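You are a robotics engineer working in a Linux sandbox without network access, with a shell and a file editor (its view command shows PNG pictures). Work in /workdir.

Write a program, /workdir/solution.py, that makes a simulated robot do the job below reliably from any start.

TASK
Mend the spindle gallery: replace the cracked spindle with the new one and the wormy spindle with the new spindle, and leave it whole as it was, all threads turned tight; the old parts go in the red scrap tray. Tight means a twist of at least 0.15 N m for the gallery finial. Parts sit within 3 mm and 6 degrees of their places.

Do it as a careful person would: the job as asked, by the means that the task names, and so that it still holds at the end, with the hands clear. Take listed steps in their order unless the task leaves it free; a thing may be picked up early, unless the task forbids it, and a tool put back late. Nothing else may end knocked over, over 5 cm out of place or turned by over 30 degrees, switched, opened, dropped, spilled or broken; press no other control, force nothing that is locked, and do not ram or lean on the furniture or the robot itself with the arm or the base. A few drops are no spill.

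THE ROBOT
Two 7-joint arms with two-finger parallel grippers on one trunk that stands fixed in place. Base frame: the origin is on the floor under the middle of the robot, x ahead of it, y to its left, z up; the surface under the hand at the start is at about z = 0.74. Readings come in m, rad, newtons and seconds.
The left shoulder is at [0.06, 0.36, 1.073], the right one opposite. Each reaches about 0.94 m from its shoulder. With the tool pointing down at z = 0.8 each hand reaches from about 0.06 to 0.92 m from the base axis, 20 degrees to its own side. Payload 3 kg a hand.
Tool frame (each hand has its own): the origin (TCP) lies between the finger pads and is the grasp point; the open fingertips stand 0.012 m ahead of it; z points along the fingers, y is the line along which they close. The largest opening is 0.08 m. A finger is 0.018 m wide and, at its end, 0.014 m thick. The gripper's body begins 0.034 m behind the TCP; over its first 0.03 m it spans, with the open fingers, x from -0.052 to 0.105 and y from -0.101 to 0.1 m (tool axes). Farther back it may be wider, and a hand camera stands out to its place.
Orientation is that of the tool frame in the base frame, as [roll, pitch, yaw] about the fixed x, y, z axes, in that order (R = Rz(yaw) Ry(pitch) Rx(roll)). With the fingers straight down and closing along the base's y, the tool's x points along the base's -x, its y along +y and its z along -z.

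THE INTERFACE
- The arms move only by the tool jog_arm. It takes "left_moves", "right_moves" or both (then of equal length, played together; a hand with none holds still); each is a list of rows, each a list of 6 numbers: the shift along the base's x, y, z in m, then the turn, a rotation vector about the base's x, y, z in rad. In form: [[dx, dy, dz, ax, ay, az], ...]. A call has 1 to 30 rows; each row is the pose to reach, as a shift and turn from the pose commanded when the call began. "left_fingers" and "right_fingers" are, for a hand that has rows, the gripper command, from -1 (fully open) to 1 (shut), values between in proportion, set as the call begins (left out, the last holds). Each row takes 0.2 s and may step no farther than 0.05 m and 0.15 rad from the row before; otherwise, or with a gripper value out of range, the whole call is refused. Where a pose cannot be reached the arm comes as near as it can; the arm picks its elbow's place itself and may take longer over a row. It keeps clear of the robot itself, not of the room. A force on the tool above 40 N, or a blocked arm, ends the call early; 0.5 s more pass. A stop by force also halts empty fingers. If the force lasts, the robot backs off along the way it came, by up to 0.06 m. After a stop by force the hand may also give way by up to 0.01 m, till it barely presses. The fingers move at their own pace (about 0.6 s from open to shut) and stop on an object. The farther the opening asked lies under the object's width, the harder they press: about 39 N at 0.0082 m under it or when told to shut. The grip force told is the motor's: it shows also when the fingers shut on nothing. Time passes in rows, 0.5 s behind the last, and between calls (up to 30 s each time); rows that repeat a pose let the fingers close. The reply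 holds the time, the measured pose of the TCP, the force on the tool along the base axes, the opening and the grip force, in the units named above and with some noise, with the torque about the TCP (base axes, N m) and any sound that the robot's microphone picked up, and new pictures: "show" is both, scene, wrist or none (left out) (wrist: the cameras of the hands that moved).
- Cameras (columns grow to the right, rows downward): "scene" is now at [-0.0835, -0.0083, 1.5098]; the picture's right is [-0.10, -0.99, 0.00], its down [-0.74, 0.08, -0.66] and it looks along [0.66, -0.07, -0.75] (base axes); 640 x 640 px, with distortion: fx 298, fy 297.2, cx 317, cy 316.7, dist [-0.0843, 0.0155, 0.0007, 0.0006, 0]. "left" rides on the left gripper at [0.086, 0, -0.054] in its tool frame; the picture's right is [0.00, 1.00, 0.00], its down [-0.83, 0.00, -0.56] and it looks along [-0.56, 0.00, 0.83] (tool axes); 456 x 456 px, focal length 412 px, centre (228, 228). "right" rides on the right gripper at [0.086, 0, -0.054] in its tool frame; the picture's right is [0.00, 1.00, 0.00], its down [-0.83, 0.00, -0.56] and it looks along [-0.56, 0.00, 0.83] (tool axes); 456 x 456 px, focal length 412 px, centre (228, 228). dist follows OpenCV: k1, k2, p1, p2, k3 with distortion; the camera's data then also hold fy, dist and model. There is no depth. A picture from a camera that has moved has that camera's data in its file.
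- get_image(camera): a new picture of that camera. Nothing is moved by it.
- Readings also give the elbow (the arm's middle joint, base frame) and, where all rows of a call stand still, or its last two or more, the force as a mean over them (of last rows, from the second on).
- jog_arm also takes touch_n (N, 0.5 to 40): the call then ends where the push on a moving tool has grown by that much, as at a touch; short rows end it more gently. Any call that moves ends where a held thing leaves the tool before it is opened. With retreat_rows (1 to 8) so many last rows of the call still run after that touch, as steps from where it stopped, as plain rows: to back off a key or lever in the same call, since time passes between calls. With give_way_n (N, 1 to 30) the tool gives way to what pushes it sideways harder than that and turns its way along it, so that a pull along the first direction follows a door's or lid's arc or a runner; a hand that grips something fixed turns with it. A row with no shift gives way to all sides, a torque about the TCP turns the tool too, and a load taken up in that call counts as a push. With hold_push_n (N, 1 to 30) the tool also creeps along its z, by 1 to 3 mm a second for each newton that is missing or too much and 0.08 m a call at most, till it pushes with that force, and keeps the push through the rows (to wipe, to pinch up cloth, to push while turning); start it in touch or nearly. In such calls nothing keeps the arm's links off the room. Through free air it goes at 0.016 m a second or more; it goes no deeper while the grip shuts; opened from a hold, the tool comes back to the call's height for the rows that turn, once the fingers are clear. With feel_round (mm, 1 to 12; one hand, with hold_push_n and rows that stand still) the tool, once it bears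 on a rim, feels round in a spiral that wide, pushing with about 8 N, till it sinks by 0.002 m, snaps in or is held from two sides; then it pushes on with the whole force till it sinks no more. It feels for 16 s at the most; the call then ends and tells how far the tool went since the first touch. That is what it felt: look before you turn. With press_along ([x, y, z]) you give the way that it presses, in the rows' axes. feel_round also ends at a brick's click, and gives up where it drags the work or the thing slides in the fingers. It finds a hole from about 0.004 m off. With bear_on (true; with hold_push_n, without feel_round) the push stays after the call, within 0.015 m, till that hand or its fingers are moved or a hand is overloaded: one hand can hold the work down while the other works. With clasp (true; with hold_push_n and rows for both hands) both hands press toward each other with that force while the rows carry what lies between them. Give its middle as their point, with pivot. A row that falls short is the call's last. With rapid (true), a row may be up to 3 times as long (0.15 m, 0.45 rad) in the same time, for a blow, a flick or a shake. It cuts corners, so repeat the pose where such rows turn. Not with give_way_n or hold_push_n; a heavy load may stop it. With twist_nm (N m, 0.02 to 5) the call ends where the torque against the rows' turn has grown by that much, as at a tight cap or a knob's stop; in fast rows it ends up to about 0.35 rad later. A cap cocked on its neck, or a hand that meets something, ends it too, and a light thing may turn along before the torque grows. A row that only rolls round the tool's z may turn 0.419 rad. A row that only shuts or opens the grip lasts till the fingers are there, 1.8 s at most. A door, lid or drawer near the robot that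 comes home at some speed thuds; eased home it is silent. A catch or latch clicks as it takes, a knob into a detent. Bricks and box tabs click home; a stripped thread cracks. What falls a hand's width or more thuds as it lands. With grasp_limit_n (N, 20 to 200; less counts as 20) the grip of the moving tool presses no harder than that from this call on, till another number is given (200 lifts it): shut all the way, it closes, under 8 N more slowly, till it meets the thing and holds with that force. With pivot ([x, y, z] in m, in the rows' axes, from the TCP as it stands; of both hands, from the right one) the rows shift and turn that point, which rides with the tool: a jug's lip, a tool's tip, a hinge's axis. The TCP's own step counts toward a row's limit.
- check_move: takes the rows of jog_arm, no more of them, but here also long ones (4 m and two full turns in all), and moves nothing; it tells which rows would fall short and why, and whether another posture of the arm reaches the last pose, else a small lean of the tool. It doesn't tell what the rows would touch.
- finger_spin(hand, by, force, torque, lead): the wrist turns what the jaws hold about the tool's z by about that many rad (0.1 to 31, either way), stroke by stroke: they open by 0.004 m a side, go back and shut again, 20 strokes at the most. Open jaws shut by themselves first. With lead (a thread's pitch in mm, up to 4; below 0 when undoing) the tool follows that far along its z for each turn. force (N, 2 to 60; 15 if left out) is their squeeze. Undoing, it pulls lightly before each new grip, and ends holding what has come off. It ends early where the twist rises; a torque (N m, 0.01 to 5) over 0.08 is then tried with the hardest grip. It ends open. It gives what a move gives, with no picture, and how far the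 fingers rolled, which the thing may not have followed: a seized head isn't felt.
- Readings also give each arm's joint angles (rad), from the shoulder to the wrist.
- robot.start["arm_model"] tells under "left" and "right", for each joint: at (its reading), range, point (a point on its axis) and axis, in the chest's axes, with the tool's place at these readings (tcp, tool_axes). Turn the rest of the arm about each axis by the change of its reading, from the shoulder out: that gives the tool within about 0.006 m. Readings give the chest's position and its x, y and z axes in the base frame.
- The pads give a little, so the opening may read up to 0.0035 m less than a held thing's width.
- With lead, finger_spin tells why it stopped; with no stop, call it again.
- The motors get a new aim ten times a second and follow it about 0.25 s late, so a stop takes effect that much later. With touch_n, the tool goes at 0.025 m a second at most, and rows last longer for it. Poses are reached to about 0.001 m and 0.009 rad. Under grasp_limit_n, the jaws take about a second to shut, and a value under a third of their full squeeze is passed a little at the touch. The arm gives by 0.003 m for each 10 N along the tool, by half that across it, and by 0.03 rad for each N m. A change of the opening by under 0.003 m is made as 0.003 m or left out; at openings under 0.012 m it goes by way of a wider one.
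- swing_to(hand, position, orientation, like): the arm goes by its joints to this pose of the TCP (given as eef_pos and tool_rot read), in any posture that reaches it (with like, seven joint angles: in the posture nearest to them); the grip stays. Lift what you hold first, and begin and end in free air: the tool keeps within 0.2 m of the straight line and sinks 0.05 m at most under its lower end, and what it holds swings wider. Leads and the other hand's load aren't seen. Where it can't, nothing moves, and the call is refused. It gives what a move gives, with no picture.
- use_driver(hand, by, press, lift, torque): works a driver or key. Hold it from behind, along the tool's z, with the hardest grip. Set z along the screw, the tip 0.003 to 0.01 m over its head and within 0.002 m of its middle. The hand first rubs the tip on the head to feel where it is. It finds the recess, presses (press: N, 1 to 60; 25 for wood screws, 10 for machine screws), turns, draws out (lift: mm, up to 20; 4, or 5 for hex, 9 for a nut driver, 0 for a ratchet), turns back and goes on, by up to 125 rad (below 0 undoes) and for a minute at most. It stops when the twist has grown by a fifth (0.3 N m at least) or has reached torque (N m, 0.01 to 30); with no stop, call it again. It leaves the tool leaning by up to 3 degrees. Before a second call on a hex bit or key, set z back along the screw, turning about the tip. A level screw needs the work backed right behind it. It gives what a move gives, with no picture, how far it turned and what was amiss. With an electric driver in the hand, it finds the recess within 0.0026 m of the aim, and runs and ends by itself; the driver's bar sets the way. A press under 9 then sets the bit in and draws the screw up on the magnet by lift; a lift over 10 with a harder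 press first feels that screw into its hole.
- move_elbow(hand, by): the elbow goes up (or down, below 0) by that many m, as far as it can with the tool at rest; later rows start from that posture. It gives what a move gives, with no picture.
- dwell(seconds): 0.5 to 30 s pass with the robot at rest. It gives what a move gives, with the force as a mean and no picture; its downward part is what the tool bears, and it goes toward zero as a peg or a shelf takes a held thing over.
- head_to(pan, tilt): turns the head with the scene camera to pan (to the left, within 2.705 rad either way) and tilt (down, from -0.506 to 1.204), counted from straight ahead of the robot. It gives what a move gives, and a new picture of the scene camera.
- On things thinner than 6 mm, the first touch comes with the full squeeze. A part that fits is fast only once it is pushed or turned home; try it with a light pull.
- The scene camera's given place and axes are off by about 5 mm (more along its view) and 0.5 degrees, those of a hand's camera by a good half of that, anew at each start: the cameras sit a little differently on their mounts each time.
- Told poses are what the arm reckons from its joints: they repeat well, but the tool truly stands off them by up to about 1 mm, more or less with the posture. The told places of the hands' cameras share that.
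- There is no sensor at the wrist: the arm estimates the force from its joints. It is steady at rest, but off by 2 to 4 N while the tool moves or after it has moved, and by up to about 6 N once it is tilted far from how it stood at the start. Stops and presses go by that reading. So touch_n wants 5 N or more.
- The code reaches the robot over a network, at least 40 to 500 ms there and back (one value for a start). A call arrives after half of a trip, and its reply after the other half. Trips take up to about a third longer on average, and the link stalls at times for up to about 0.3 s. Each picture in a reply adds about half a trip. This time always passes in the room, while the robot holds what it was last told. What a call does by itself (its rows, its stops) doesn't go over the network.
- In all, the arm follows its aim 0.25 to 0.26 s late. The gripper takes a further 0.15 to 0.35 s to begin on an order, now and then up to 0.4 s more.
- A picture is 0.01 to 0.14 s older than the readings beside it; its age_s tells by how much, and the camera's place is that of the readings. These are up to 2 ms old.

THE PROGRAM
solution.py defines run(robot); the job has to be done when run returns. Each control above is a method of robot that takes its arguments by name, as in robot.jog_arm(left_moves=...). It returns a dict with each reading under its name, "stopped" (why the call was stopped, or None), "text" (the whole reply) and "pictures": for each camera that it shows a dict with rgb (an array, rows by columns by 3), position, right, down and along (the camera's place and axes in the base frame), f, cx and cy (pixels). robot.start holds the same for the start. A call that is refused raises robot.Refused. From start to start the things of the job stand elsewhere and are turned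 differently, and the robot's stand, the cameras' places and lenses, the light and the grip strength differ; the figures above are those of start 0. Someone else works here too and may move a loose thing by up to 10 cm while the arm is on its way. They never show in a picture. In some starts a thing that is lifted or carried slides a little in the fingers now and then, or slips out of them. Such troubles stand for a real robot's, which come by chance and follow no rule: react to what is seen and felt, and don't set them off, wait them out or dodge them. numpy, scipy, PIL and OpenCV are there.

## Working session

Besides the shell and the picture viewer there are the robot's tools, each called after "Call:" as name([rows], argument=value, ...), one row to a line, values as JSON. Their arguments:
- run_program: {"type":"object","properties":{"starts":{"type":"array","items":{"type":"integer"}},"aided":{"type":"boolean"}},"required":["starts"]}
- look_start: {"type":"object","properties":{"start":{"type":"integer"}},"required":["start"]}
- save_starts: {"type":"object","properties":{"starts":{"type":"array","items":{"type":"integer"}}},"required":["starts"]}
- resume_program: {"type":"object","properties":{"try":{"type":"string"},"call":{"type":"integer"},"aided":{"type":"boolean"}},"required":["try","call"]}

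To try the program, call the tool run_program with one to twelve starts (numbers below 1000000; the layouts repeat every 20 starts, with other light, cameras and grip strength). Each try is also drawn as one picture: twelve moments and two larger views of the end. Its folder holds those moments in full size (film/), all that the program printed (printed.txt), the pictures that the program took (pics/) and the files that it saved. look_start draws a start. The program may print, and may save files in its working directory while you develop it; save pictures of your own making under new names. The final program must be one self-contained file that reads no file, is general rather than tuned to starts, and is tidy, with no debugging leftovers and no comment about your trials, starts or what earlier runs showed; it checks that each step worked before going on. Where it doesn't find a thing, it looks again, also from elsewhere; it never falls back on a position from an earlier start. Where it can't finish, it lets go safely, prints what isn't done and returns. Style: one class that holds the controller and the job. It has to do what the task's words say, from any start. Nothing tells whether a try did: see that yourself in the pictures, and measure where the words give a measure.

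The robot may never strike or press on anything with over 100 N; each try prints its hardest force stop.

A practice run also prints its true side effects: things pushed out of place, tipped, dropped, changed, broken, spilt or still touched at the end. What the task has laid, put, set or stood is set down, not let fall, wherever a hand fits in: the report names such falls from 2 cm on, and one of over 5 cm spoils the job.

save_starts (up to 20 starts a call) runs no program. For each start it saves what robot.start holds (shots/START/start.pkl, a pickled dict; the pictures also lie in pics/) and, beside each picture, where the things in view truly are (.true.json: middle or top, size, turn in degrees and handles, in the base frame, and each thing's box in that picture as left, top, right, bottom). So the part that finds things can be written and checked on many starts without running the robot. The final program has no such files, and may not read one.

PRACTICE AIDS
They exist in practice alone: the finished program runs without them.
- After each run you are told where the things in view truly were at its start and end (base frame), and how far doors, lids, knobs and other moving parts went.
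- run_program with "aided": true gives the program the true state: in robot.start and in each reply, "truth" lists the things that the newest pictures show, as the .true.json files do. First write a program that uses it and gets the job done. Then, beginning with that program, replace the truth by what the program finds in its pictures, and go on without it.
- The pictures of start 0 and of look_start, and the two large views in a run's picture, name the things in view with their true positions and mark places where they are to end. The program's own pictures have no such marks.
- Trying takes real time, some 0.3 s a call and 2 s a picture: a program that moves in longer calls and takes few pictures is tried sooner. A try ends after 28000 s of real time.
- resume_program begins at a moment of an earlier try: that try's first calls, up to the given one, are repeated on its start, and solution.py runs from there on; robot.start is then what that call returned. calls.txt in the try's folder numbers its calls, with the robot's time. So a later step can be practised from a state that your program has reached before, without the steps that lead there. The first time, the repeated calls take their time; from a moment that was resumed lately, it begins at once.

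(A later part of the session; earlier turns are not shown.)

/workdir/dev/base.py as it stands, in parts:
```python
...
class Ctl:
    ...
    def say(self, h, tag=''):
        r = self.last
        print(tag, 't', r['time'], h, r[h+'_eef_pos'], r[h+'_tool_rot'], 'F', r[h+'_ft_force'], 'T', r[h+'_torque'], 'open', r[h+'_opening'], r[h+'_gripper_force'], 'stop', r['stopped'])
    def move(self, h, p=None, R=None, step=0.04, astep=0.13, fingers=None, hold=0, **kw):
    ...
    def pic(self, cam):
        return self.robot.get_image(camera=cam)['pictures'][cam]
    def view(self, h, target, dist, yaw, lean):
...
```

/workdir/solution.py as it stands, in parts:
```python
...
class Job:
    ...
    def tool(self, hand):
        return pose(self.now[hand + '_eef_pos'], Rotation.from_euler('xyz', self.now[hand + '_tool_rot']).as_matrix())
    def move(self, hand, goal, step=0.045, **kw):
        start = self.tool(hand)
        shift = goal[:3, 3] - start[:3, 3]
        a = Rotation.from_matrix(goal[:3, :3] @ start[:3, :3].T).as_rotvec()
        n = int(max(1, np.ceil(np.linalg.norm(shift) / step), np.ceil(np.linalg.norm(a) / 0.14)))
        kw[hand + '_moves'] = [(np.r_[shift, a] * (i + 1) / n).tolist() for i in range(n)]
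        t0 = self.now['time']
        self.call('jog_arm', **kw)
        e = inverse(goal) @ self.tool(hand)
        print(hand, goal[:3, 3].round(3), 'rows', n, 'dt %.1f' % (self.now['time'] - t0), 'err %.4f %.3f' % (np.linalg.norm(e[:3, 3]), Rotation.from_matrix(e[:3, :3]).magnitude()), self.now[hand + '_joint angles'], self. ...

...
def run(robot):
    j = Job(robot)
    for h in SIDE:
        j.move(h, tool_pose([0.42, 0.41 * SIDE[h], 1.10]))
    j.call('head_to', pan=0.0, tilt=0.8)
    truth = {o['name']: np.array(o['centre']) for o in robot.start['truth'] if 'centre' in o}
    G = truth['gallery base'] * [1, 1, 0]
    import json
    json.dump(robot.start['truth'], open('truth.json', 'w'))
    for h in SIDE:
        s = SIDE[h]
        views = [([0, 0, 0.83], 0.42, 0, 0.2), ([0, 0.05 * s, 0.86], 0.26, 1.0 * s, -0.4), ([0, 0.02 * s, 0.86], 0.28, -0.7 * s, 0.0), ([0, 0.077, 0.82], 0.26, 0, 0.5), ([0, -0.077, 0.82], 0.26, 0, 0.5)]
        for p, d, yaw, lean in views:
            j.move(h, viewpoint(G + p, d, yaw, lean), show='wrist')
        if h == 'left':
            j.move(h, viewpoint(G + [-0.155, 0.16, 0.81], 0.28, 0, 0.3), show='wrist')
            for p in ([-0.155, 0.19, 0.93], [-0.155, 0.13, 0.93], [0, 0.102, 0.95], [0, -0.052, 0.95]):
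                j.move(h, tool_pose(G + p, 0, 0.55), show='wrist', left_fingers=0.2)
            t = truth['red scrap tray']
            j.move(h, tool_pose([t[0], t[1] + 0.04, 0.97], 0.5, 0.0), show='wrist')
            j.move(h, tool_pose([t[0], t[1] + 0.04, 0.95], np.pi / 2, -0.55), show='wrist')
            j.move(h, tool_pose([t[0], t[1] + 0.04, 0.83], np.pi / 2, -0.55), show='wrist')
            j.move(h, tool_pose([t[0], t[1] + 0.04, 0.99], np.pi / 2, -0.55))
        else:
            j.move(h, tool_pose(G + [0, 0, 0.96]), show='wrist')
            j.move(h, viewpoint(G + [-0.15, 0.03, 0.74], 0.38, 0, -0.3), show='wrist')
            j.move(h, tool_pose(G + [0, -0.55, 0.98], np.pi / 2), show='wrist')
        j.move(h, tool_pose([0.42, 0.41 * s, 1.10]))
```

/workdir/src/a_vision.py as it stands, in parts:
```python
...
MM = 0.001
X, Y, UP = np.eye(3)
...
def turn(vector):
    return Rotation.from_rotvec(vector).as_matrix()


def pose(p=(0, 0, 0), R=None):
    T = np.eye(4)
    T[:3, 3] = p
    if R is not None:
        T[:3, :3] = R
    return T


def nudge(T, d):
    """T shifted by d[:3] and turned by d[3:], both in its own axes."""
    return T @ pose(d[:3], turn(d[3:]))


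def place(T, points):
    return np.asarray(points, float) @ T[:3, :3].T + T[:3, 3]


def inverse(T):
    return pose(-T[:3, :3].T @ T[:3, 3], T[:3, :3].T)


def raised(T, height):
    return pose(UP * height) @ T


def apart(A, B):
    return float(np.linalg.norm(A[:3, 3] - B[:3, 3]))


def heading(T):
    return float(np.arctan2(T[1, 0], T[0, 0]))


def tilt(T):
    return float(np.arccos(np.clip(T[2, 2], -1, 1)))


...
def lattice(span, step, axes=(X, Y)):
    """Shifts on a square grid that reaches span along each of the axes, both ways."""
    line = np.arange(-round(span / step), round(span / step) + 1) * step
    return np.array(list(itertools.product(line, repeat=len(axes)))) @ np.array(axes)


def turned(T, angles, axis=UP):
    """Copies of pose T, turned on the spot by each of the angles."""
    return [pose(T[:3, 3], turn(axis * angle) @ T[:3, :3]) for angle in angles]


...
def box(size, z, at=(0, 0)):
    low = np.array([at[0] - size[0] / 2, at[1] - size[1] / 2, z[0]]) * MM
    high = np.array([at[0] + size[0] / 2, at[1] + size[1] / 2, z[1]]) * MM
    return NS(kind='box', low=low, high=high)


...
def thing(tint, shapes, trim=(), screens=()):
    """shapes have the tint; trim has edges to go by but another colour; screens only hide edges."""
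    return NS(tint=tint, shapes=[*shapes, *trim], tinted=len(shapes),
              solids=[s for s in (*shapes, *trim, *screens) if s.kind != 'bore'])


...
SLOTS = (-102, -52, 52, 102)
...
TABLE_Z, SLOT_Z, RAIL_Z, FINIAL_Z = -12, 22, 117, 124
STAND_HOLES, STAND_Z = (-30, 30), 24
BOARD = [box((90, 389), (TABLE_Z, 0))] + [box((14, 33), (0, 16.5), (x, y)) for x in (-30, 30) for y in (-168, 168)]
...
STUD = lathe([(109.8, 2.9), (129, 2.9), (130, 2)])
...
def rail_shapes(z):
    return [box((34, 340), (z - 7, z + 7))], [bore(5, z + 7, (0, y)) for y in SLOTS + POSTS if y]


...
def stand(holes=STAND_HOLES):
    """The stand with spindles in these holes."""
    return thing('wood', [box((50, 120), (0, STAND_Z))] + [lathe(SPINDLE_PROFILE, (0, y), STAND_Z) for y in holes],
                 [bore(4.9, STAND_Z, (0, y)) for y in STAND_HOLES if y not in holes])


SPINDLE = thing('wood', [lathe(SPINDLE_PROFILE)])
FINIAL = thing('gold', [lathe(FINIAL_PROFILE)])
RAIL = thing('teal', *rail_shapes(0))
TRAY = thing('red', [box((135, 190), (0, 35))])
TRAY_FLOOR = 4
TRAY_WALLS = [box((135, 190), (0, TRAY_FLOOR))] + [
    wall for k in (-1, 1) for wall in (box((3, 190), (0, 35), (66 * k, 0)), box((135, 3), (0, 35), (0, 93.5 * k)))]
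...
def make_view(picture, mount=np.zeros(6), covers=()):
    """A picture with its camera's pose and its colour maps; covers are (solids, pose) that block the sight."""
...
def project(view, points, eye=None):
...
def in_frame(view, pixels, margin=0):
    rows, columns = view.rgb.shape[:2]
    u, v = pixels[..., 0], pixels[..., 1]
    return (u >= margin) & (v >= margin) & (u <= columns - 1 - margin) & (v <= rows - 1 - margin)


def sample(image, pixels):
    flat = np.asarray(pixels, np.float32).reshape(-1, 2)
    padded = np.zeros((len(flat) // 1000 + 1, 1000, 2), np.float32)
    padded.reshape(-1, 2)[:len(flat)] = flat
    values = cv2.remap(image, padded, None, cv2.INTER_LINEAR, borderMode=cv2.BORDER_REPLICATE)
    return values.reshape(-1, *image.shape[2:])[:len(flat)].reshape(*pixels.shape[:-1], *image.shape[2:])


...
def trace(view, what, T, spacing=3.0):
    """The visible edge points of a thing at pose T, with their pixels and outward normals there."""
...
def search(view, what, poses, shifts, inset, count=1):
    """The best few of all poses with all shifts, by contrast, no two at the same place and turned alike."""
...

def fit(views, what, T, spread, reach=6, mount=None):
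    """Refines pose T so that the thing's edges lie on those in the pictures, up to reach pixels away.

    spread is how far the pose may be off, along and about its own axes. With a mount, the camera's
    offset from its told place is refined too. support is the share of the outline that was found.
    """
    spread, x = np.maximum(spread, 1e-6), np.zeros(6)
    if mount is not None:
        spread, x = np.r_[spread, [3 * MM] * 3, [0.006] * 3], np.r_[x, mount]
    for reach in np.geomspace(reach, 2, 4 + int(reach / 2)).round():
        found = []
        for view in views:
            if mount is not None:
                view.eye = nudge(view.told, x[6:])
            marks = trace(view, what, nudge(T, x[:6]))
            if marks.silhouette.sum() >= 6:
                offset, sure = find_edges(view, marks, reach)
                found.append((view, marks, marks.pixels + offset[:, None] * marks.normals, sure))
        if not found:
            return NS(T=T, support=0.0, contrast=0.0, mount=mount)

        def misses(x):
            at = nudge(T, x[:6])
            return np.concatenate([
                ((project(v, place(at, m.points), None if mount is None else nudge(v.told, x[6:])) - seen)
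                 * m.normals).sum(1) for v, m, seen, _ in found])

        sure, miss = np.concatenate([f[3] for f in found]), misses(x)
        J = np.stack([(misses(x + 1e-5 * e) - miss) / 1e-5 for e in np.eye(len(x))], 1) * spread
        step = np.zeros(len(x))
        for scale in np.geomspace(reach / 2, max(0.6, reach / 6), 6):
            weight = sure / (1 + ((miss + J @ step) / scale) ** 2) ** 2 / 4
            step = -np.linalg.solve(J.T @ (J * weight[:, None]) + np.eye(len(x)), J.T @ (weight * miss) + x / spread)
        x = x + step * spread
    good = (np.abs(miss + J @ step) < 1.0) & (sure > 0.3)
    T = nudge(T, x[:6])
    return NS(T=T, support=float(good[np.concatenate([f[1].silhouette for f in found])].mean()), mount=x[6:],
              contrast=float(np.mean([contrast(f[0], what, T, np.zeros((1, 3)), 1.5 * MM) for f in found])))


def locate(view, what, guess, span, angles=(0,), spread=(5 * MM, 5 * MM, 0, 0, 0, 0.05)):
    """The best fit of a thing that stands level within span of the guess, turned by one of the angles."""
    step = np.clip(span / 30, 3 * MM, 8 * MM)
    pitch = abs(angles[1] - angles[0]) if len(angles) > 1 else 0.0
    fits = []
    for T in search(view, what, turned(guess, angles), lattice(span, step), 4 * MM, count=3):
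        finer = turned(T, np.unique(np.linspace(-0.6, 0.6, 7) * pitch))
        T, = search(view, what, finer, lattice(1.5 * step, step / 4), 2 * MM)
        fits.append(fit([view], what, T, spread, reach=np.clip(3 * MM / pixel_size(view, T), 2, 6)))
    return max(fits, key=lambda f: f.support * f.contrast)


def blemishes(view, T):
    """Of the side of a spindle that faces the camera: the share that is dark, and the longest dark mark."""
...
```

```bash
cd /workdir && python3 - <<'EOF'
s=open('src/a_vision.py').read()
s=s.replace('''def fit(views, what, T, spread, reach=6, mount=None):
    """Refines pose T so that the thing's edges lie on those in the pictures, up to reach pixels away.

    spread is how far the pose may be off, along and about its own axes. With a mount, the camera's
    offset from its told place is refined too. support is the share of the outline that was found.
    """
    spread, x = np.maximum(spread, 1e-6), np.zeros(6)
''','''def fit(views, what, T, spread, reach=6, axes=None, mount=None):
    """Refines pose T so that the thing's edges lie on those in the pictures, up to reach pixels away.

    spread is how far the pose may be off, along and about its own axes or those of the pose axes. With
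    a mount, the camera's offset from its told place is refined too. support is the share of the outline
    that was found.
    """
    axes = T if axes is None else axes
    rest = inverse(axes) @ T
    spread, x = np.maximum(spread, 1e-6), np.zeros(6)
''')
s=s.replace("marks = trace(view, what, nudge(T, x[:6]))","marks = trace(view, what, nudge(axes, x[:6]) @ rest)")
s=s.replace("            at = nudge(T, x[:6])\n","            at = nudge(axes, x[:6]) @ rest\n")
s=s.replace("    T = nudge(T, x[:6])\n    return","    T = nudge(axes, x[:6]) @ rest\n    return")
s=s.replace('''def locate(view, what, guess, span, angles=(0,), spread=(5 * MM, 5 * MM, 0, 0, 0, 0.05)):
    """The best fit of a thing that stands level within span of the guess, turned by one of the angles."""
    step = np.clip(span / 30, 3 * MM, 8 * MM)
''','''def gaps(points, obstacles):
    """How far each point is from the nearest of the obstacles, which are (solids, pose)."""
    gap = np.full(len(points), np.inf)
    for solids, T in obstacles:
        local = place(inverse(T), points)
        for s in solids:
            gap = np.minimum(gap, np.linalg.norm(local - np.clip(local, s.low, s.high), axis=1))
    return gap


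def locate(view, what, guess, span, angles=(0,), spread=(5 * MM, 5 * MM, 0, 0, 0, 0.05), avoid=()):
    """The best fit of a thing that stands level within span of the guess, turned by one of the angles."""
    step = np.clip(span / 30, 3 * MM, 8 * MM)
    shifts = lattice(span, step)
    shifts = shifts[gaps(guess[:3, 3] + shifts, avoid) > 0.02]
''')
s=s.replace("turned(guess, angles), lattice(span, step), 4 * MM","turned(guess, angles), shifts, 4 * MM")
open('src/a_vision.py','w').write(s)
EOF
cat > src/b_job.py <<'EOF'


# ---------------------------------------------------------------- the robot

SIDE = {'left': 1, 'right': -1}
TABLE_HEIGHT = 0.74
HALF_TURN = np.arange(-6, 6) * np.pi / 12
FULL_TURN = np.arange(-12, 12) * np.pi / 12

# The hand behind its fingers, in the tool's axes: body, connector, camera, its bracket, grip handle, wrist.
HAND = [box((42, 204), (-112, -34)), box((26, 34), (-83, -44), (-40, 0)), box((39, 30), (-85, -47), (93.5, 0)),
        box((55, 16), (-100, -70), (52.5, 0)), box((110, 180), (-152, -112)), box((90, 90), (-270, -152))]
CAMERA = pose([0.086, 0, -0.054], np.array([Y, [-0.8276, 0, -0.5613], [-0.5613, 0, 0.8276]]).T)


def fingers(opening):
    half = opening / MM / 2
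    return [part for k in (-1, 1) for part in (box((19, 15), (-12, 12.5), (0, k * (half + 7))),
                                               box((23, 25), (-34, -10), (0, k * (half + 13))))]


def skin(boxes, gap=8 * MM):
    """Points all over the faces of the boxes."""
    points = []
    for s in boxes:
        lines = [np.linspace(a, b, int((b - a) / gap) + 2) for a, b in zip(s.low, s.high)]
        grid = np.array(list(itertools.product(*lines)))
        points.append(grid[((grid == s.low) | (grid == s.high)).any(1)])
    return np.vstack(points)


HAND_SKIN = skin(HAND)


def tool_pose(p=(0, 0, 0), yaw=0.0, lean=0.0):
    """Fingers down. At yaw 0 the camera is on the robot's side; lean tips the fingers away from the camera."""
    return pose(p, turn(UP * yaw) @ turn(-Y * lean) @ np.diag([-1.0, 1.0, -1.0]))


def tool_yaw(T):
    return float(np.arctan2(-T[0, 1], T[1, 1]))


def viewpoint(target, distance, yaw=0.0, lean=0.0):
    """The tool pose at which the hand's camera looks at the target from that distance."""
    T = tool_pose(yaw=yaw, lean=lean)
    return pose(target - place(T @ CAMERA, UP * distance)) @ T


def wrap(angle):
    return (angle + np.pi) % (2 * np.pi) - np.pi


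def at(x=0.0, y=0.0, z=0.0):
    """A shift given in mm, as a pose."""
    return pose(np.array([x, y, z]) * MM)


class GalleryMender:
    """The controller of both arms, and the job."""

    FINIAL_GRIP = tool_pose([0, 0, 15 * MM])
    TIGHTENING = 0.3

    def __init__(self, robot):
        self.robot = robot
        self.now = robot.start
        self.shoulder = {hand: np.add(self.now['chest position'], self.now['arm_model'][hand]['point'][0])
                         for hand in SIDE}
        self.mount = {camera: np.zeros(6) for camera in (*SIDE, 'scene')}
        self.load = dict.fromkeys(SIDE)
        self.holder = self.fitter = None
        self.base = self.stand = self.tray = None
        self.table = TABLE_HEIGHT
        self.filled, self.stocked = list(SLOTS), list(STAND_HOLES)
        self.finial = NS(name='finial', what=FINIAL, width=26 * MM, T=None, home=True)
        self.rail = NS(name='top rail', what=RAIL, width=34 * MM, T=None, home=True)
        self.scrapped = []

    # ------------------------------------------------------------ controller

    def call(self, control, **arguments):
        """Runs one control and returns why it stopped, if it did."""
        self.now = getattr(self.robot, control)(**arguments)
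        return self.now['stopped']

    def tool(self, hand):
        return pose(self.now[hand + '_eef_pos'], Rotation.from_euler('xyz', self.now[hand + '_tool_rot']).as_matrix())

    def opening(self, hand):
        return self.now[hand + '_opening']

    def held(self, hand):
        """The pose of the part in the hand."""
        return self.tool(hand) @ inverse(self.load[hand].grip)

    def bearing(self, hand, T):
        way = T[:3, 3] - self.shoulder[hand]
        return np.arctan2(way[1], way[0])

    def roll(self, hand, T):
        """About how far the last joint is from the middle of its range at tool pose T, as a turn to the left."""
        return wrap(tool_yaw(T) - self.bearing(hand, T) + SIDE[hand] * np.pi / 4)

    def in_reach(self, hand, T):
        way = place(T, -0.21 * UP) - self.shoulder[hand]
        along = way @ T[:3, 2]
        stretch = np.hypot(along, np.linalg.norm(way - along * T[:3, 2]) - 0.088)
        return 0.2 < stretch < 0.705 and abs(self.roll(hand, T)) < 2.75

    def jog(self, hand, goal, step=0.04, **options):
        """Moves the tool straight to the goal, turning it the way round that the wrist allows."""
        while True:
            start = self.tool(hand)
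            shift = goal[:3, 3] - start[:3, 3]
            yaw = (self.roll(hand, goal) - self.roll(hand, start)
                   + self.bearing(hand, goal) - self.bearing(hand, start))
            swing = Rotation.from_matrix(turn(-UP * yaw) @ goal[:3, :3] @ start[:3, :3].T).as_rotvec()
            count = int(max(np.linalg.norm(shift) / step, np.hypot(yaw, np.linalg.norm(swing)) / 0.125)) + 1
            rows = [[*(shift * k), *Rotation.from_matrix(turn(UP * yaw * k) @ turn(swing * k)).as_rotvec()]
                    for k in np.arange(1, min(count, 22) + 1) / count]
            stopped = self.call('jog_arm', **{hand + '_moves': np.array(rows).tolist()}, **options)
            self.check_load(hand)
            if stopped or count <= 22 or np.allclose(start, self.tool(hand), atol=0.003):
                return stopped

    def move(self, hand, goal, step=0.04, **options):
        """A move that has to arrive."""
        stopped = self.jog(hand, goal, step, **options)
        if stopped or apart(self.tool(hand), goal) > 0.008:
            raise RuntimeError(f'the {hand} hand did not get through ({stopped or "out of reach"})')

    def settle(self, hand, goal, point=(0, 0, 0)):
        """Moves until the point, given in the tool's axes, is as near to its goal as the arm can bring it."""
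        self.move(hand, goal, 0.02)
        for _ in range(4):
            tool = self.tool(hand)
            miss = place(goal, point) - place(tool, point)
            askew = Rotation.from_matrix(goal[:3, :3] @ tool[:3, :3].T).magnitude()
            if np.linalg.norm(miss[:2]) < 0.3 * MM and abs(miss[2]) < 0.7 * MM and askew < 0.006:
                break
            self.move(hand, goal if askew >= 0.006 else pose(miss) @ tool)

    def travel(self, hand, goal, strict=True):
        """Goes to the goal by way of a height that clears the gallery."""
        start = self.tool(hand)
        hang = self.load[hand].hang if self.load[hand] else 0.03
        height = self.table + 0.172 + hang if self.finial.home else self.table + 0.152 + hang
        for end in (start, goal):
            if end[2, 3] < height - 0.005:
                self.move(hand, raised(end, height - end[2, 3]))
        if strict:
            self.move(hand, goal)
        elif self.jog(hand, goal):
            raise RuntimeError(f'the {hand} hand met something ({self.now["stopped"]})')

    def park(self, hand):
        self.travel(hand, tool_pose([0.42, 0.41 * SIDE[hand], 1.1]))

    def set_jaws(self, hand, opening):
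        self.call('jog_arm', **{hand + '_moves': [[0.0] * 6], hand + '_fingers': float(1 - opening / 0.04)})

    def grasp(self, hand, part, T):
        """Shuts the jaws on the part, which is at pose T."""
        self.set_jaws(hand, 0.0)
        if not -4.5 * MM < self.opening(hand) - part.width < 3 * MM:
            self.set_jaws(hand, part.width + 0.014)
            raise RuntimeError(f'the jaws missed the {part.name}')
        part.grip = inverse(T) @ self.tool(hand)
        part.grip = nudge(part.grip, [0, place(inverse(part.grip), np.zeros(3))[1], 0, 0, 0, 0])
        part.hang = max(0.03, self.tool(hand)[2, 3] - place(T, skin(part.what.solids))[:, 2].min())
        part.home = False
        self.load[hand] = part

    def release(self, hand):
        part = self.load[hand]
        part.T, self.load[hand] = self.held(hand), None
        self.set_jaws(hand, part.width + 0.013)

    def check_load(self, hand):
        part = self.load[hand]
        if part and self.opening(hand) < part.width / 2 - 2 * MM:
            part.T, self.load[hand] = self.held(hand), None
            part.dropped = True
            raise RuntimeError(f'the {part.name} slipped out of the {hand} hand')

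    # ------------------------------------------------------------ seeing

    def look(self, camera):
        picture = self.robot.get_image(camera=camera)['pictures'][camera]
        covers = [(fingers(self.opening(hand)) + ([] if hand == camera else HAND), self.tool(hand)) for hand in SIDE]
        return make_view(picture, self.mount[camera], covers)

    def look_from(self, hand, T):
        self.travel(hand, T, strict=False)
        return self.look(hand)

    def look_at_gallery(self, hand, point, distance, yaw=0.0, lean=0.0):
        return self.look_from(hand, self.base @ viewpoint(np.array(point) * MM, distance, yaw, lean))

    def gallery(self):
        return gallery(self.filled, self.rail.home, self.finial.home)

    def obstacles(self):
        known = [(self.gallery().solids, self.base), (stand(self.stocked).solids, self.stand), (TRAY_WALLS, self.tray)]
        return [(solids, T) for solids, T in known if T is not None]

    def clearance(self, T, opening):
        """How near the hand comes to the known things at tool pose T."""
        body, tips = place(T, HAND_SKIN), place(T, skin(fingers(opening), 5 * MM))
        return min(gaps(np.vstack([body, tips]), self.obstacles()).min(), body[:, 2].min() - self.table)

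    def past_load(self, hand, view):
        """The view, with what the hand holds blocking the sight."""
        load = [(self.load[hand].what.solids, self.held(hand))] if self.load[hand] else []
        return NS(**{**vars(view), 'covers': view.covers + load})

    def measure_base(self, views):
        """Measures the gallery anew, since it has some play in its cleats."""
        found = max((fit(views, self.gallery(), self.base @ at(x, y), [2 * MM, 2 * MM, MM, 0.002, 0.002, 0.006])
                     for x, y in ((0, 0), (2, 0), (-2, 0), (0, 2), (0, -2))), key=lambda f: f.support)
        if found.support < 0.45:
            raise RuntimeError('the gallery is not to be seen where it stood')
        self.base = pose(found.T[:3, 3], turn(UP * heading(found.T)))
        return found.T

    def measure_load(self, hand, view):
        """Measures how the part sits in the jaws, since it may have slid or turned between the pads."""
        part, tool = self.load[hand], self.tool(hand)
        poses = [nudge(tool, [0, 0, 0, 0, angle, 0]) @ inverse(part.grip) for angle in np.linspace(-0.4, 0.4, 21)]
        guesses = search(view, part.what, poses, lattice(0.018, 1.5 * MM, tool[:3, [0, 2]].T), 1.5 * MM, count=3)
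        found = max((fit([view], part.what, T, [3 * MM, 0.7 * MM, 3 * MM, 0.005, 0.04, 0.005], axes=tool)
                     for T in [self.held(hand)] + guesses), key=lambda f: f.support)
        if found.support < 0.4:
            raise RuntimeError(f'the {part.name} is not to be seen in the {hand} hand')
        part.grip = inverse(found.T) @ tool

    def seek(self, hand, name, what, guess, angles, view=None):
        """Finds a thing that stands on the table near the guess, looking round more widely if need be."""
        for k, shift in enumerate(sorted(lattice(0.16, 0.16), key=np.linalg.norm)):
            spot = pose(guess[:3, 3] * [1, 1, 0] + shift + self.table * UP)
            if view is None or k:
                view = self.look_from(hand, viewpoint(spot[:3, 3] + 0.03 * UP, 0.36, lean=-0.15))
            found = locate(self.past_load(hand, view), what, spot, 0.14, angles, avoid=[(BOARD, self.base)])
            if found.support > 0.4 and found.contrast > 0.28 and found.support + found.contrast > 1.0:
                return found.T
        raise RuntimeError(f'the {name} is not to be found')

    # ------------------------------------------------------------ getting to know the place

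    def survey(self):
        """Finds the gallery, the stand and the tray with the head camera, and shares out the work."""
        for hand in SIDE:
            self.park(hand)
        for pan, tilt_down in ((0.0, 0.8), (0.4, 0.9), (-0.4, 0.9), (0.0, 0.6)):
            self.call('head_to', pan=pan, tilt=tilt_down)
            view = self.look('scene')
            ahead = pose([0.65, pan, TABLE_HEIGHT]) @ at(z=-TABLE_Z)
            found = locate(view, gallery(), ahead, 0.45, np.linspace(-1.4, 1.4, 17))
            if found.support > 0.5 and found.contrast > 0.35:
                break
        else:
            raise RuntimeError('the gallery is not to be found')
        self.base = found.T
        around = pose(place(self.base, UP * TABLE_Z * MM))
        self.stand = locate(view, stand(), around, 0.4, HALF_TURN, avoid=[(BOARD, self.base)]).T
        self.tray = locate(view, TRAY, around, 0.45, HALF_TURN, avoid=[(BOARD, self.base)]).T
        hands = sorted(SIDE, key=lambda hand: SIDE[hand] * (self.stand[1, 3] - self.base[1, 3]))
        if not self.in_reach(hands[0], self.base @ at(z=FINIAL_Z + 60) @ self.FINIAL_GRIP):
            hands.reverse()
        self.holder, self.fitter = hands

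    def calibrate(self, hand, poses):
        """Finds how the hand's camera sits on its mount, from views of the gallery at these tool poses."""
        for yaw in (0.0, 0.3, -0.3):
            overview = self.look_at_gallery(hand, (0, 0, 80), 0.42, yaw, 0.2)
            found = locate(overview, self.gallery(), self.base, 0.06, (-0.08, 0, 0.08))
            if found.support > 0.35 and found.contrast > 0.25:
                break
        else:
            raise RuntimeError(f'the {hand} hand does not see the gallery')
        self.base = found.T
        views = [overview] + [self.look_from(hand, self.base @ T) for T in poses]
        found = max((fit(views, self.gallery(), self.base, [3 * MM, 3 * MM, 3 * MM, 0.002, 0.002, 0.01], reach,
                         mount=self.mount[hand]) for reach in (10, 18)), key=lambda f: f.support)
        if found.support < 0.55:
            raise RuntimeError(f'the views of the {hand} hand do not agree')
        self.mount[hand] = found.mount
        self.base = pose(found.T[:3, 3], turn(UP * heading(found.T)))
        self.table = self.base[2, 3] + TABLE_Z * MM
        for view in views:
            view.eye = nudge(view.told, found.mount)
        return views

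    def rate_spindles(self, hand, yaw=0.0):
        """The blemishes of the spindle in each slot."""
        rating = {}
        for y in (-77, 77):
            view = self.look_at_gallery(hand, (0, y, 68), 0.25, yaw, 0.5)
            base = self.measure_base([view])
            rating.update({slot: blemishes(view, base @ at(0, slot, SLOT_Z)) for slot in SLOTS if slot * y > 0})
        return rating

    def examine(self):
        """Readies the hand that changes the spindles, and finds the slots of the cracked and the wormy one."""
        hand = self.fitter
        self.calibrate(hand, [viewpoint(np.array(point) * MM, distance, yaw * SIDE[hand], lean)
                              for point, distance, yaw, lean in (((0, 0, 110), 0.22, 1.0, -0.2),
                                                                 ((0, 0, 110), 0.22, -1.0, 0.0),
                                                                 ((0, 50, 90), 0.2, 0.0, 0.6),
                                                                 ((0, -50, 90), 0.2, 0.0, 0.6))])
        worst = {slot: NS(share=0.0, length=0.0) for slot in SLOTS}
        for yaw in (0.0, 0.5, -0.5):
            for slot, seen in self.rate_spindles(hand, yaw).items():
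                worst[slot] = max(worst[slot], seen, key=lambda b: b.share)
            order = sorted(SLOTS, key=lambda slot: -worst[slot].share)
            if worst[order[1]].share > 0.015 + 2 * worst[order[2]].share:
                break
        else:
            raise RuntimeError('the damaged spindles cannot be told from the sound ones')
        self.stand = self.seek(hand, 'stand with the new spindles', stand(), self.stand, HALF_TURN)
        self.park(hand)
        return sorted(order[:2], key=lambda slot: -worst[slot].length)

    # ------------------------------------------------------------ the finial

    def round_poses(self, hand, T):
        """Tool poses over T, a quarter turn apart, across the range of the wrist."""
        middle = self.bearing(hand, T) - SIDE[hand] * np.pi / 4
        return [tool_pose(T[:3, 3], middle + SIDE[hand] * k * np.pi / 2) for k in (1.5, 0.5, -0.5, -1.5)]

    def centre_on_finial(self, hand, centre):
        """Brings the open jaws round the finial on its stud, and returns how high it stands over the rail."""
        seat = pose(centre)
        view = self.look(hand)
        found = max((fit([view], FINIAL, raised(seat, z * MM), [0.5 * MM, 0.5 * MM, 2 * MM, 0.01, 0.01, 0])
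                     for z in (0, 2, 4, 6)), key=lambda f: f.support)
        if found.support < 0.35:
            raise RuntimeError('the finial is not to be seen on its stud')
        height = found.T[2, 3] - centre[2]
        goal = raised(seat, np.clip(height, 0, 7 * MM)) @ tool_pose(yaw=tool_yaw(self.tool(hand))) @ at(z=-15)
        if apart(goal, self.tool(hand)) > 0.01:
            self.move(hand, goal, 0.01, touch_n=10)
        self.settle(hand, goal)
        return height

    def unscrew_finial(self):
        hand, finial = self.holder, self.finial
        over = self.round_poses(hand, self.base @ at(z=FINIAL_Z + 75))
        views = self.calibrate(hand, [viewpoint(UP * 0.09, 0.24, lean=0.5)] + [inverse(self.base) @ T for T in over])
        centre = fit(views[2:], FINIAL, self.base @ at(z=FINIAL_Z), [2 * MM, 2 * MM, 0.3 * MM, 0, 0, 0]).T[:3, 3]
        self.finial_spot = self.free_spot(hand)
        self.set_jaws(hand, 0.04)
        self.travel(hand, tool_pose(centre + 0.05 * UP, tool_yaw(self.tool(hand))))
        for _ in range(10):
            height = self.centre_on_finial(hand, centre)
            stopped = self.call('finger_spin', hand=hand, by=-31, force=30, torque=0.6, lead=-1.0)
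            if stopped and 'come off' in stopped:
                break
        else:
            raise RuntimeError('the finial does not come off')
        self.grasp(hand, finial, pose(self.tool(hand)[:3, 3] - 15 * MM * UP, turn(UP * tool_yaw(self.tool(hand)))))
        self.move(hand, raised(self.tool(hand), 0.015), 0.005, touch_n=10)

    def free_spot(self, hand):
        """A tool pose at which the finial can be stood on bare table in front of the gallery."""
        middle = place(self.base, [-0.13, 0, TABLE_Z * MM])
        view = self.look_from(hand, viewpoint(middle, 0.38, heading(self.base), -0.25))
        self.tray = self.seek(hand, 'scrap tray', TRAY, self.tray, HALF_TURN, view)
        spots = middle + lattice(0.2, 0.01)
        patches = project(view, spots[:, None] + lattice(0.025, 0.005))
        shade = sample(view.rgb, patches).sum(2)
        bare = ((sample(view.tints['plain'], patches).mean(1) > 0.93) & in_frame(view, patches).all(1)
                & (shade.std(1) < 0.15 * shade.mean(1)))
        merit = np.minimum(gaps(spots, self.obstacles()), 0.045) - 0.1 * np.linalg.norm(spots - middle, axis=1)
        for spot in spots[bare][np.argsort(-merit[bare])][:60]:
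            T = self.best_pose(hand, [pose(spot, turn(UP * yaw)) @ self.FINIAL_GRIP for yaw in FULL_TURN[::2]], 0.04)
            if T is not None and self.clearance(T, 0.04) > 0.012:
                return T
        raise RuntimeError('there is no free place for the finial')

    def best_pose(self, hand, poses, opening, enough=0.02):
        """Of the tool poses in reach, the one that leaves the hand most room, with the wrist least turned."""
        poses = [T for T in poses if self.in_reach(hand, T)]
        return max(poses, default=None,
                   key=lambda T: min(self.clearance(T, opening), enough) - 0.001 * abs(self.roll(hand, T)))

    def set_finial_down(self):
        hand = self.holder
        self.travel(hand, raised(self.finial_spot, 0.04))
        if not self.jog(hand, raised(self.finial_spot, -0.006), 0.01, touch_n=6):
            raise RuntimeError('the finial did not meet the table')
        self.release(hand)
        self.move(hand, raised(self.tool(hand), 0.05))

    def fetch_finial(self):
        hand, finial = self.holder, self.finial
        self.set_jaws(hand, 0.045)
        self.tray = self.seek(hand, 'scrap tray', TRAY, self.tray, HALF_TURN)
        T = self.seek(hand, 'finial', FINIAL, finial.T, (0,))
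        goal = self.best_pose(hand, [P @ self.FINIAL_GRIP for P in turned(T, FULL_TURN)], 0.045)
        self.travel(hand, raised(goal, 0.04))
        found = locate(self.look(hand), FINIAL, T, 0.015)
        if found.support < 0.4 or found.contrast < 0.3:
            raise RuntimeError('the finial is no longer where it was seen')
        goal = pose(found.T[:3, 3] - T[:3, 3]) @ goal
        self.move(hand, goal, 0.01, touch_n=10)
        self.settle(hand, goal)
        self.grasp(hand, finial, goal @ inverse(self.FINIAL_GRIP))

    def find_stud(self, hand):
        """Where the finial's underside comes to lie on the rail, measured from all round."""
        views = [self.look_from(hand, T) for T in self.round_poses(hand, self.base @ at(z=FINIAL_Z + 50))]
        base = self.measure_base(views)
        found = fit(views, thing('gold', [STUD], screens=rail_shapes(RAIL_Z)[0]), base, [MM, MM, 0.2 * MM, 0, 0, 0], 4)
        return place(found.T, UP * FINIAL_Z * MM)

    def start_finial(self, centre):
        """Sets the held finial on top of the stud."""
        hand, finial = self.holder, self.finial
        seat = pose(centre, turn(UP * heading(self.base)))
        self.travel(hand, raised(seat, 0.03) @ finial.grip)
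        self.measure_load(hand, self.look(hand))
        self.settle(hand, raised(seat, 0.009) @ finial.grip)
        if not self.jog(hand, raised(self.tool(hand), -0.01), 0.002, touch_n=5):
            raise RuntimeError('the finial did not meet its stud')
        self.load[hand], finial.home = None, True

    def tighten_finial(self, centre):
        hand = self.holder
        for _ in range(10):
            stopped = self.call('finger_spin', hand=hand, by=31, force=15, torque=self.TIGHTENING, lead=1.0)
            height = self.centre_on_finial(hand, centre)
            if height < 1.2 * MM and self.finial_resists(hand):
                break
        else:
            raise RuntimeError('the finial does not turn tight')
        self.move(hand, raised(self.tool(hand), 0.05))

    def finial_resists(self, hand):
        """Tries the finial with a slow turn under the full grip; tells whether it held the tightening twist."""
        middle = self.bearing(hand, self.tool(hand)) - SIDE[hand] * np.pi / 4
        for yaw in (middle + 1.3, middle + 1.1):
            self.move(hand, tool_pose(self.tool(hand)[:3, 3], yaw))
        self.set_jaws(hand, 0.0)
        rows = [[0.0, 0.0, 0.0, 0.0, 0.0, -0.04 * k] for k in range(1, 31)]
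        stopped = self.call('jog_arm', **{hand + '_moves': rows}, twist_nm=self.TIGHTENING)
        self.set_jaws(hand, 0.04)
        return bool(stopped)

    # ------------------------------------------------------------ the rail

    def lift_rail(self):
        hand, rail = self.holder, self.rail
        grip = tool_pose([0, 0, 3 * MM], -SIDE[hand] * np.pi / 2)
        self.set_jaws(hand, 0.05)
        view = self.look_from(hand, self.base @ at(z=RAIL_Z + 45) @ grip)
        found = fit([view], RAIL, self.base @ at(z=RAIL_Z), [1.5 * MM, 1.5 * MM, 0.5 * MM, 0, 0, 0.005])
        if found.support < 0.45:
            raise RuntimeError('the rail is not to be seen on the gallery')
        self.move(hand, found.T @ grip, 0.01, touch_n=10)
        self.settle(hand, found.T @ grip)
        self.grasp(hand, rail, found.T)
        self.move(hand, raised(self.tool(hand), 0.03), 0.005, touch_n=15)
        aside = self.base @ at(0, SIDE[hand] * 550, RAIL_Z + 50) @ grip
        self.travel(hand, aside, strict=False)

    def refit_rail(self):
        hand, rail = self.holder, self.rail
        views = []
        for x in (-45, 0):
            view = self.look_from(hand, self.base @ at(x, 0, RAIL_Z + 48) @ rail.grip)
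            self.measure_load(hand, view)
            views.append(self.past_load(hand, view))
        seat = self.measure_base(views) @ at(z=RAIL_Z)
        self.settle(hand, raised(seat, 0.024) @ rail.grip)
        self.jog(hand, raised(self.tool(hand), -0.028), 0.003, touch_n=8)
        if self.held(hand)[2, 3] - seat[2, 3] > 2.5 * MM:
            raise RuntimeError('the rail does not go down over its pins')
        self.release(hand)
        rail.home = True
        self.move(hand, raised(self.tool(hand), 0.05))

    # ------------------------------------------------------------ the spindles

    def spindle_grip(self, lean):
        return tool_pose([0, 0, 83 * MM], lean=lean)

    def take_spindle(self, part, T, lean):
        """Draws the spindle that stands at pose T out of its hole."""
        hand, grip = self.fitter, self.spindle_grip(lean)
        self.set_jaws(hand, 0.034)
        view = self.look_from(hand, raised(T @ grip @ at(z=-35), 0.015))
        found = locate(view, SPINDLE, T, 0.006, spread=(2 * MM, 2 * MM, 0.5 * MM, 0.01, 0.01, 0))
        if found.support < 0.4:
            raise RuntimeError(f'the {part.name} is not to be seen in its place')
        goal = pose(place(found.T, grip[:3, 3]), T[:3, :3] @ grip[:3, :3])
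        self.move(hand, goal, 0.01, touch_n=10)
        self.settle(hand, goal)
        self.grasp(hand, part, goal @ inverse(grip))

    def draw_out(self, hand):
        self.move(hand, raised(self.tool(hand), 0.02), 0.005, touch_n=30)

    def tray_pose(self, hand):
        """The tool pose that lays the held spindle in the tray, nearly level and with its foot on the floor."""
        part, options = self.load[hand], []
        ends = np.array([[0, 0, -11], [0, 0, 102]]) * MM
        for yaw, x, y in itertools.product(FULL_TURN, (-22, 0, 22), (-20, 0, 20)):
            lying = at(x, y, TRAY_FLOOR + 9.5) @ pose(R=turn(UP * yaw)) @ at(x=-43) @ pose(R=turn(Y * 1.25))
            margin = (np.array([64.5, 92]) * MM - np.abs(place(lying, ends)[:, :2])).min()
            T = self.tray @ lying @ part.grip
            if margin > 0.015 and self.in_reach(hand, T):
                axis = place(self.tray @ lying, np.linspace(*ends, 8))
                room = gaps(axis, [(SPINDLE.solids, old.T) for old in self.scrapped]).min()
                options.append((min(margin, 0.03) + min(room, 0.025) - 0.004 * abs(wrap(tool_yaw(T) - heading(self.base))), T))
        options = [(merit + 4 * min(self.clearance(T, 0.032), 0.012), T)
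                   for merit, T in sorted(options, key=lambda o: -o[0])[:60]]
        if not options:
            raise RuntimeError('the tray is out of reach')
        return max(options, key=lambda o: o[0])[1]

    def lay_in_tray(self):
        hand = self.fitter
        part = self.load[hand]
        view = self.look_from(hand, raised(self.tray_pose(hand), 0.17))
        self.measure_load(hand, view)
        self.tray = self.seek(hand, 'scrap tray', TRAY, self.tray, HALF_TURN, view)
        goal = self.tray_pose(hand)
        self.travel(hand, raised(goal, 0.06))
        found = locate(self.past_load(hand, self.look(hand)), TRAY, self.tray, 0.03, (-0.1, 0, 0.1))
        if found.contrast < 0.6 or apart(found.T, self.tray) > 0.015:
            raise RuntimeError('the tray is no longer where it was seen')
        self.jog(hand, goal, 0.01, touch_n=6)
        if apart(self.tool(hand), goal) > 0.022:
            raise RuntimeError('something is in the way over the tray')
        self.release(hand)
        self.move(hand, raised(self.tool(hand), 0.17))
        self.scrapped.append(part)

    def insert_spindle(self, slot):
        hand = self.fitter
        part = self.load[hand]
        foot = place(inverse(part.grip), -11 * MM * UP)
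        self.travel(hand, self.base @ at(0, slot, SLOT_Z + 32) @ part.grip)
        for _ in range(6):
            for height in (18, 14):
                view = self.look(hand)
                self.measure_load(hand, view)
                hole = place(self.measure_base([self.past_load(hand, view)]), np.array([0, slot, SLOT_Z]) * MM)
                seat = pose(hole, turn(UP * tool_yaw(self.tool(hand))))
                self.settle(hand, raised(seat, height * MM) @ part.grip, foot)
            self.jog(hand, raised(self.tool(hand), -0.017), 0.002, touch_n=5)
            if self.held(hand)[2, 3] - hole[2] < 3 * MM:
                break
            self.move(hand, raised(self.tool(hand), 0.008))
        else:
            raise RuntimeError(f'the {part.name} does not go into its hole')
        self.release(hand)
        self.filled.append(slot)
        self.move(hand, raised(self.tool(hand) @ at(z=-35), 0.015), 0.015)

    # ------------------------------------------------------------ the job

    def run(self):
        self.survey()
        cracked, wormy = self.examine()
        self.unscrew_finial()
        self.set_finial_down()
        self.lift_rail()
        for name, slot in (('cracked', cracked), ('wormy', wormy)):
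            old = NS(name=name + ' spindle', what=SPINDLE, width=19 * MM, T=None, home=True)
            self.take_spindle(old, self.base @ at(0, slot, SLOT_Z), 0.7)
            self.filled.remove(slot)
            self.draw_out(self.fitter)
            self.lay_in_tray()
            new = NS(name='new spindle', what=SPINDLE, width=19 * MM, T=None, home=True)
            self.stand = self.seek(self.fitter, 'stand with the new spindles', stand(self.stocked), self.stand, FULL_TURN)
            hole = self.stocked[0]
            self.take_spindle(new, pose(place(self.stand, np.array([0, hole, STAND_Z]) * MM), self.base[:3, :3]), 0.55)
            self.stocked.remove(hole)
            self.draw_out(self.fitter)
            self.insert_spindle(slot)
        self.park(self.fitter)
        self.refit_rail()
        centre = self.find_stud(self.holder)
        self.fetch_finial()
        self.start_finial(centre)
        self.tighten_finial(centre)
        self.rate_spindles(self.holder)
        self.park(self.holder)


def run(robot):
    GalleryMender(robot).run()
EOF
cat > dev/hooks.py <<'EOF'


# ================================================================ DEV HOOKS (not in the final program)
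import functools, pickle, sys, traceback
np.set_printoptions(precision=4, suppress=True, linewidth=250)
LOG = open('log.txt', 'w')
STATE = NS(job=None, calls=0, truth=None, depth=0)
def log(*a): print(' ' * STATE.depth, *a, file=LOG, flush=True)
def _short(v):
    if isinstance(v, np.ndarray) and v.shape == (4, 4): return '<%s h%.1f t%.1f>' % (v[:3, 3].round(4), np.degrees(heading(v)), np.degrees(tilt(v)))
    if isinstance(v, NS) and hasattr(v, 'support'): return '%s s%.2f c%.2f' % (_short(v.T), v.support, v.contrast)
    if isinstance(v, NS): return getattr(v, 'name', getattr(v, 'tint', 'ns'))
    if isinstance(v, (list, tuple)) and len(v) and isinstance(v[0], (NS, np.ndarray)): return '[%d]' % len(v)
    if isinstance(v, float): return '%.4f' % v
    return str(v)[:150]
def _truth(keys=('finial', 'rail', 'spindle', 'base', 'red scrap')):
    return '; '.join('%s %s y%d t%d' % (o['name'].replace('gallery ', '').replace('spindle', 'sp'), o['centre'], o['yaw'], o['tilt']) for o in STATE.truth or []
                     if 'centre' in o and any(k in o['name'] for k in keys) and 'leaflet' not in o['name'])
class _Robot:
    def __init__(self, robot): self._r = robot; self.start = robot.start; self.Refused = robot.Refused
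    def __getattr__(self, name):
        def f(**kw):
            r = getattr(self._r, name)(**kw); STATE.calls += 1
            if name == 'get_image':
                STATE.truth = r.get('truth'); log('  #%d pic %s | %s' % (STATE.calls, kw['camera'], _truth()))
            elif 'time' in r:
                h = kw.get('hand') or ('left' if 'left_moves' in kw else 'right')
                extra = {k: v for k, v in kw.items() if not k.endswith('_moves') and k != 'hand'}
                more = [l for l in r['text'].split('\n') if not l.startswith(('left_', 'right_', 'chest', 'head', 'time'))]
                log('  #%d %.1fs %s %s n%d %s ->' % (STATE.calls, r['time'], name[:4], h[0], len(kw.get(h + '_moves', [])), extra or ''), r[h + '_eef_pos'], r[h + '_tool_rot'], 'F', r[h + '_ft_force'], 'Tz', r[h + '_torque'][2], 'o', r[h + '_opening'], r[h + '_gripper_force'], 'J7', r[h + '_joint angles'][6], *(['!!'] + more if more else []))
            return r
        return f
def _wrap(fn, name, skip=0):
    @functools.wraps(fn)
    def f(*a, **k):
        if skip: log('> %s' % name, *[_short(v) for v in a[skip:]])
        STATE.depth += 1
        try: r = fn(*a, **k)
        except RuntimeError as e:
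            if not getattr(e, 'seen', 0): log('XX', name, e); e.seen = 1
            raise
        finally: STATE.depth -= 1
        if name == 'measure_load':
            p = a[0].load[a[1]]; log('< load', _short(a[0].held(a[1])), 'tcp in part', p.grip[:3, 3], 'lean %.3f' % np.arctan2(p.grip[0, 2], -p.grip[2, 2]))
        elif name == 'calibrate': log('< mount', a[0].mount[a[1]], _short(a[0].base))
        elif name == 'rate_spindles': log('<', {k: '%.3f/%.0f' % (b.share, b.length * 1e3) for k, b in r.items()})
        elif r is not None: log('< %s' % name, _short(r))
        return r
    return f
_QUIET = {'call', 'tool', 'opening', 'held', 'bearing', 'roll', 'in_reach', 'jog', 'move', 'settle', 'travel', 'set_jaws', 'check_load', 'look', 'look_from', 'look_at_gallery', 'gallery', 'obstacles', 'clearance', 'past_load', 'round_poses', 'best_pose', 'spindle_grip', 'run', 'middle_yaw', 'model', 'hang'}
for _n, _f in list(vars(GalleryMender).items()):
    if callable(_f) and not _n.startswith('_') and _n not in _QUIET: setattr(GalleryMender, _n, _wrap(_f, _n, 1))
locate = _wrap(locate, 'locate')
_fit = fit
def fit(views, what, T, *a, **k):
    r = _fit(views, what, T, *a, **k)
    if sys._getframe(1).f_code.co_name != 'locate': log('   fit', what.tint, _short(r))
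    return r
def run(robot):
    STATE.job = GalleryMender(_Robot(robot))
    try: STATE.job.run()
    except Exception as e:
        log(traceback.format_exc()); print('FAILED', repr(e)[:200])
EOF
cat > dev/build.sh <<'EOF'
#!/bin/bash
cd /workdir
cat src/a_vision.py src/b_job.py > solution.py
[ "$1" = final ] || cat dev/hooks.py >> solution.py
for f in "${@:2}"; do cat $f >> solution.py; done
python3 -m py_compile solution.py && wc -l solution.py; rm -rf __pycache__; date
EOF
chmod +x dev/build.sh; dev/build.sh dev
```

```text
1077 solution.py
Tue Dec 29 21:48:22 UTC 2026
```

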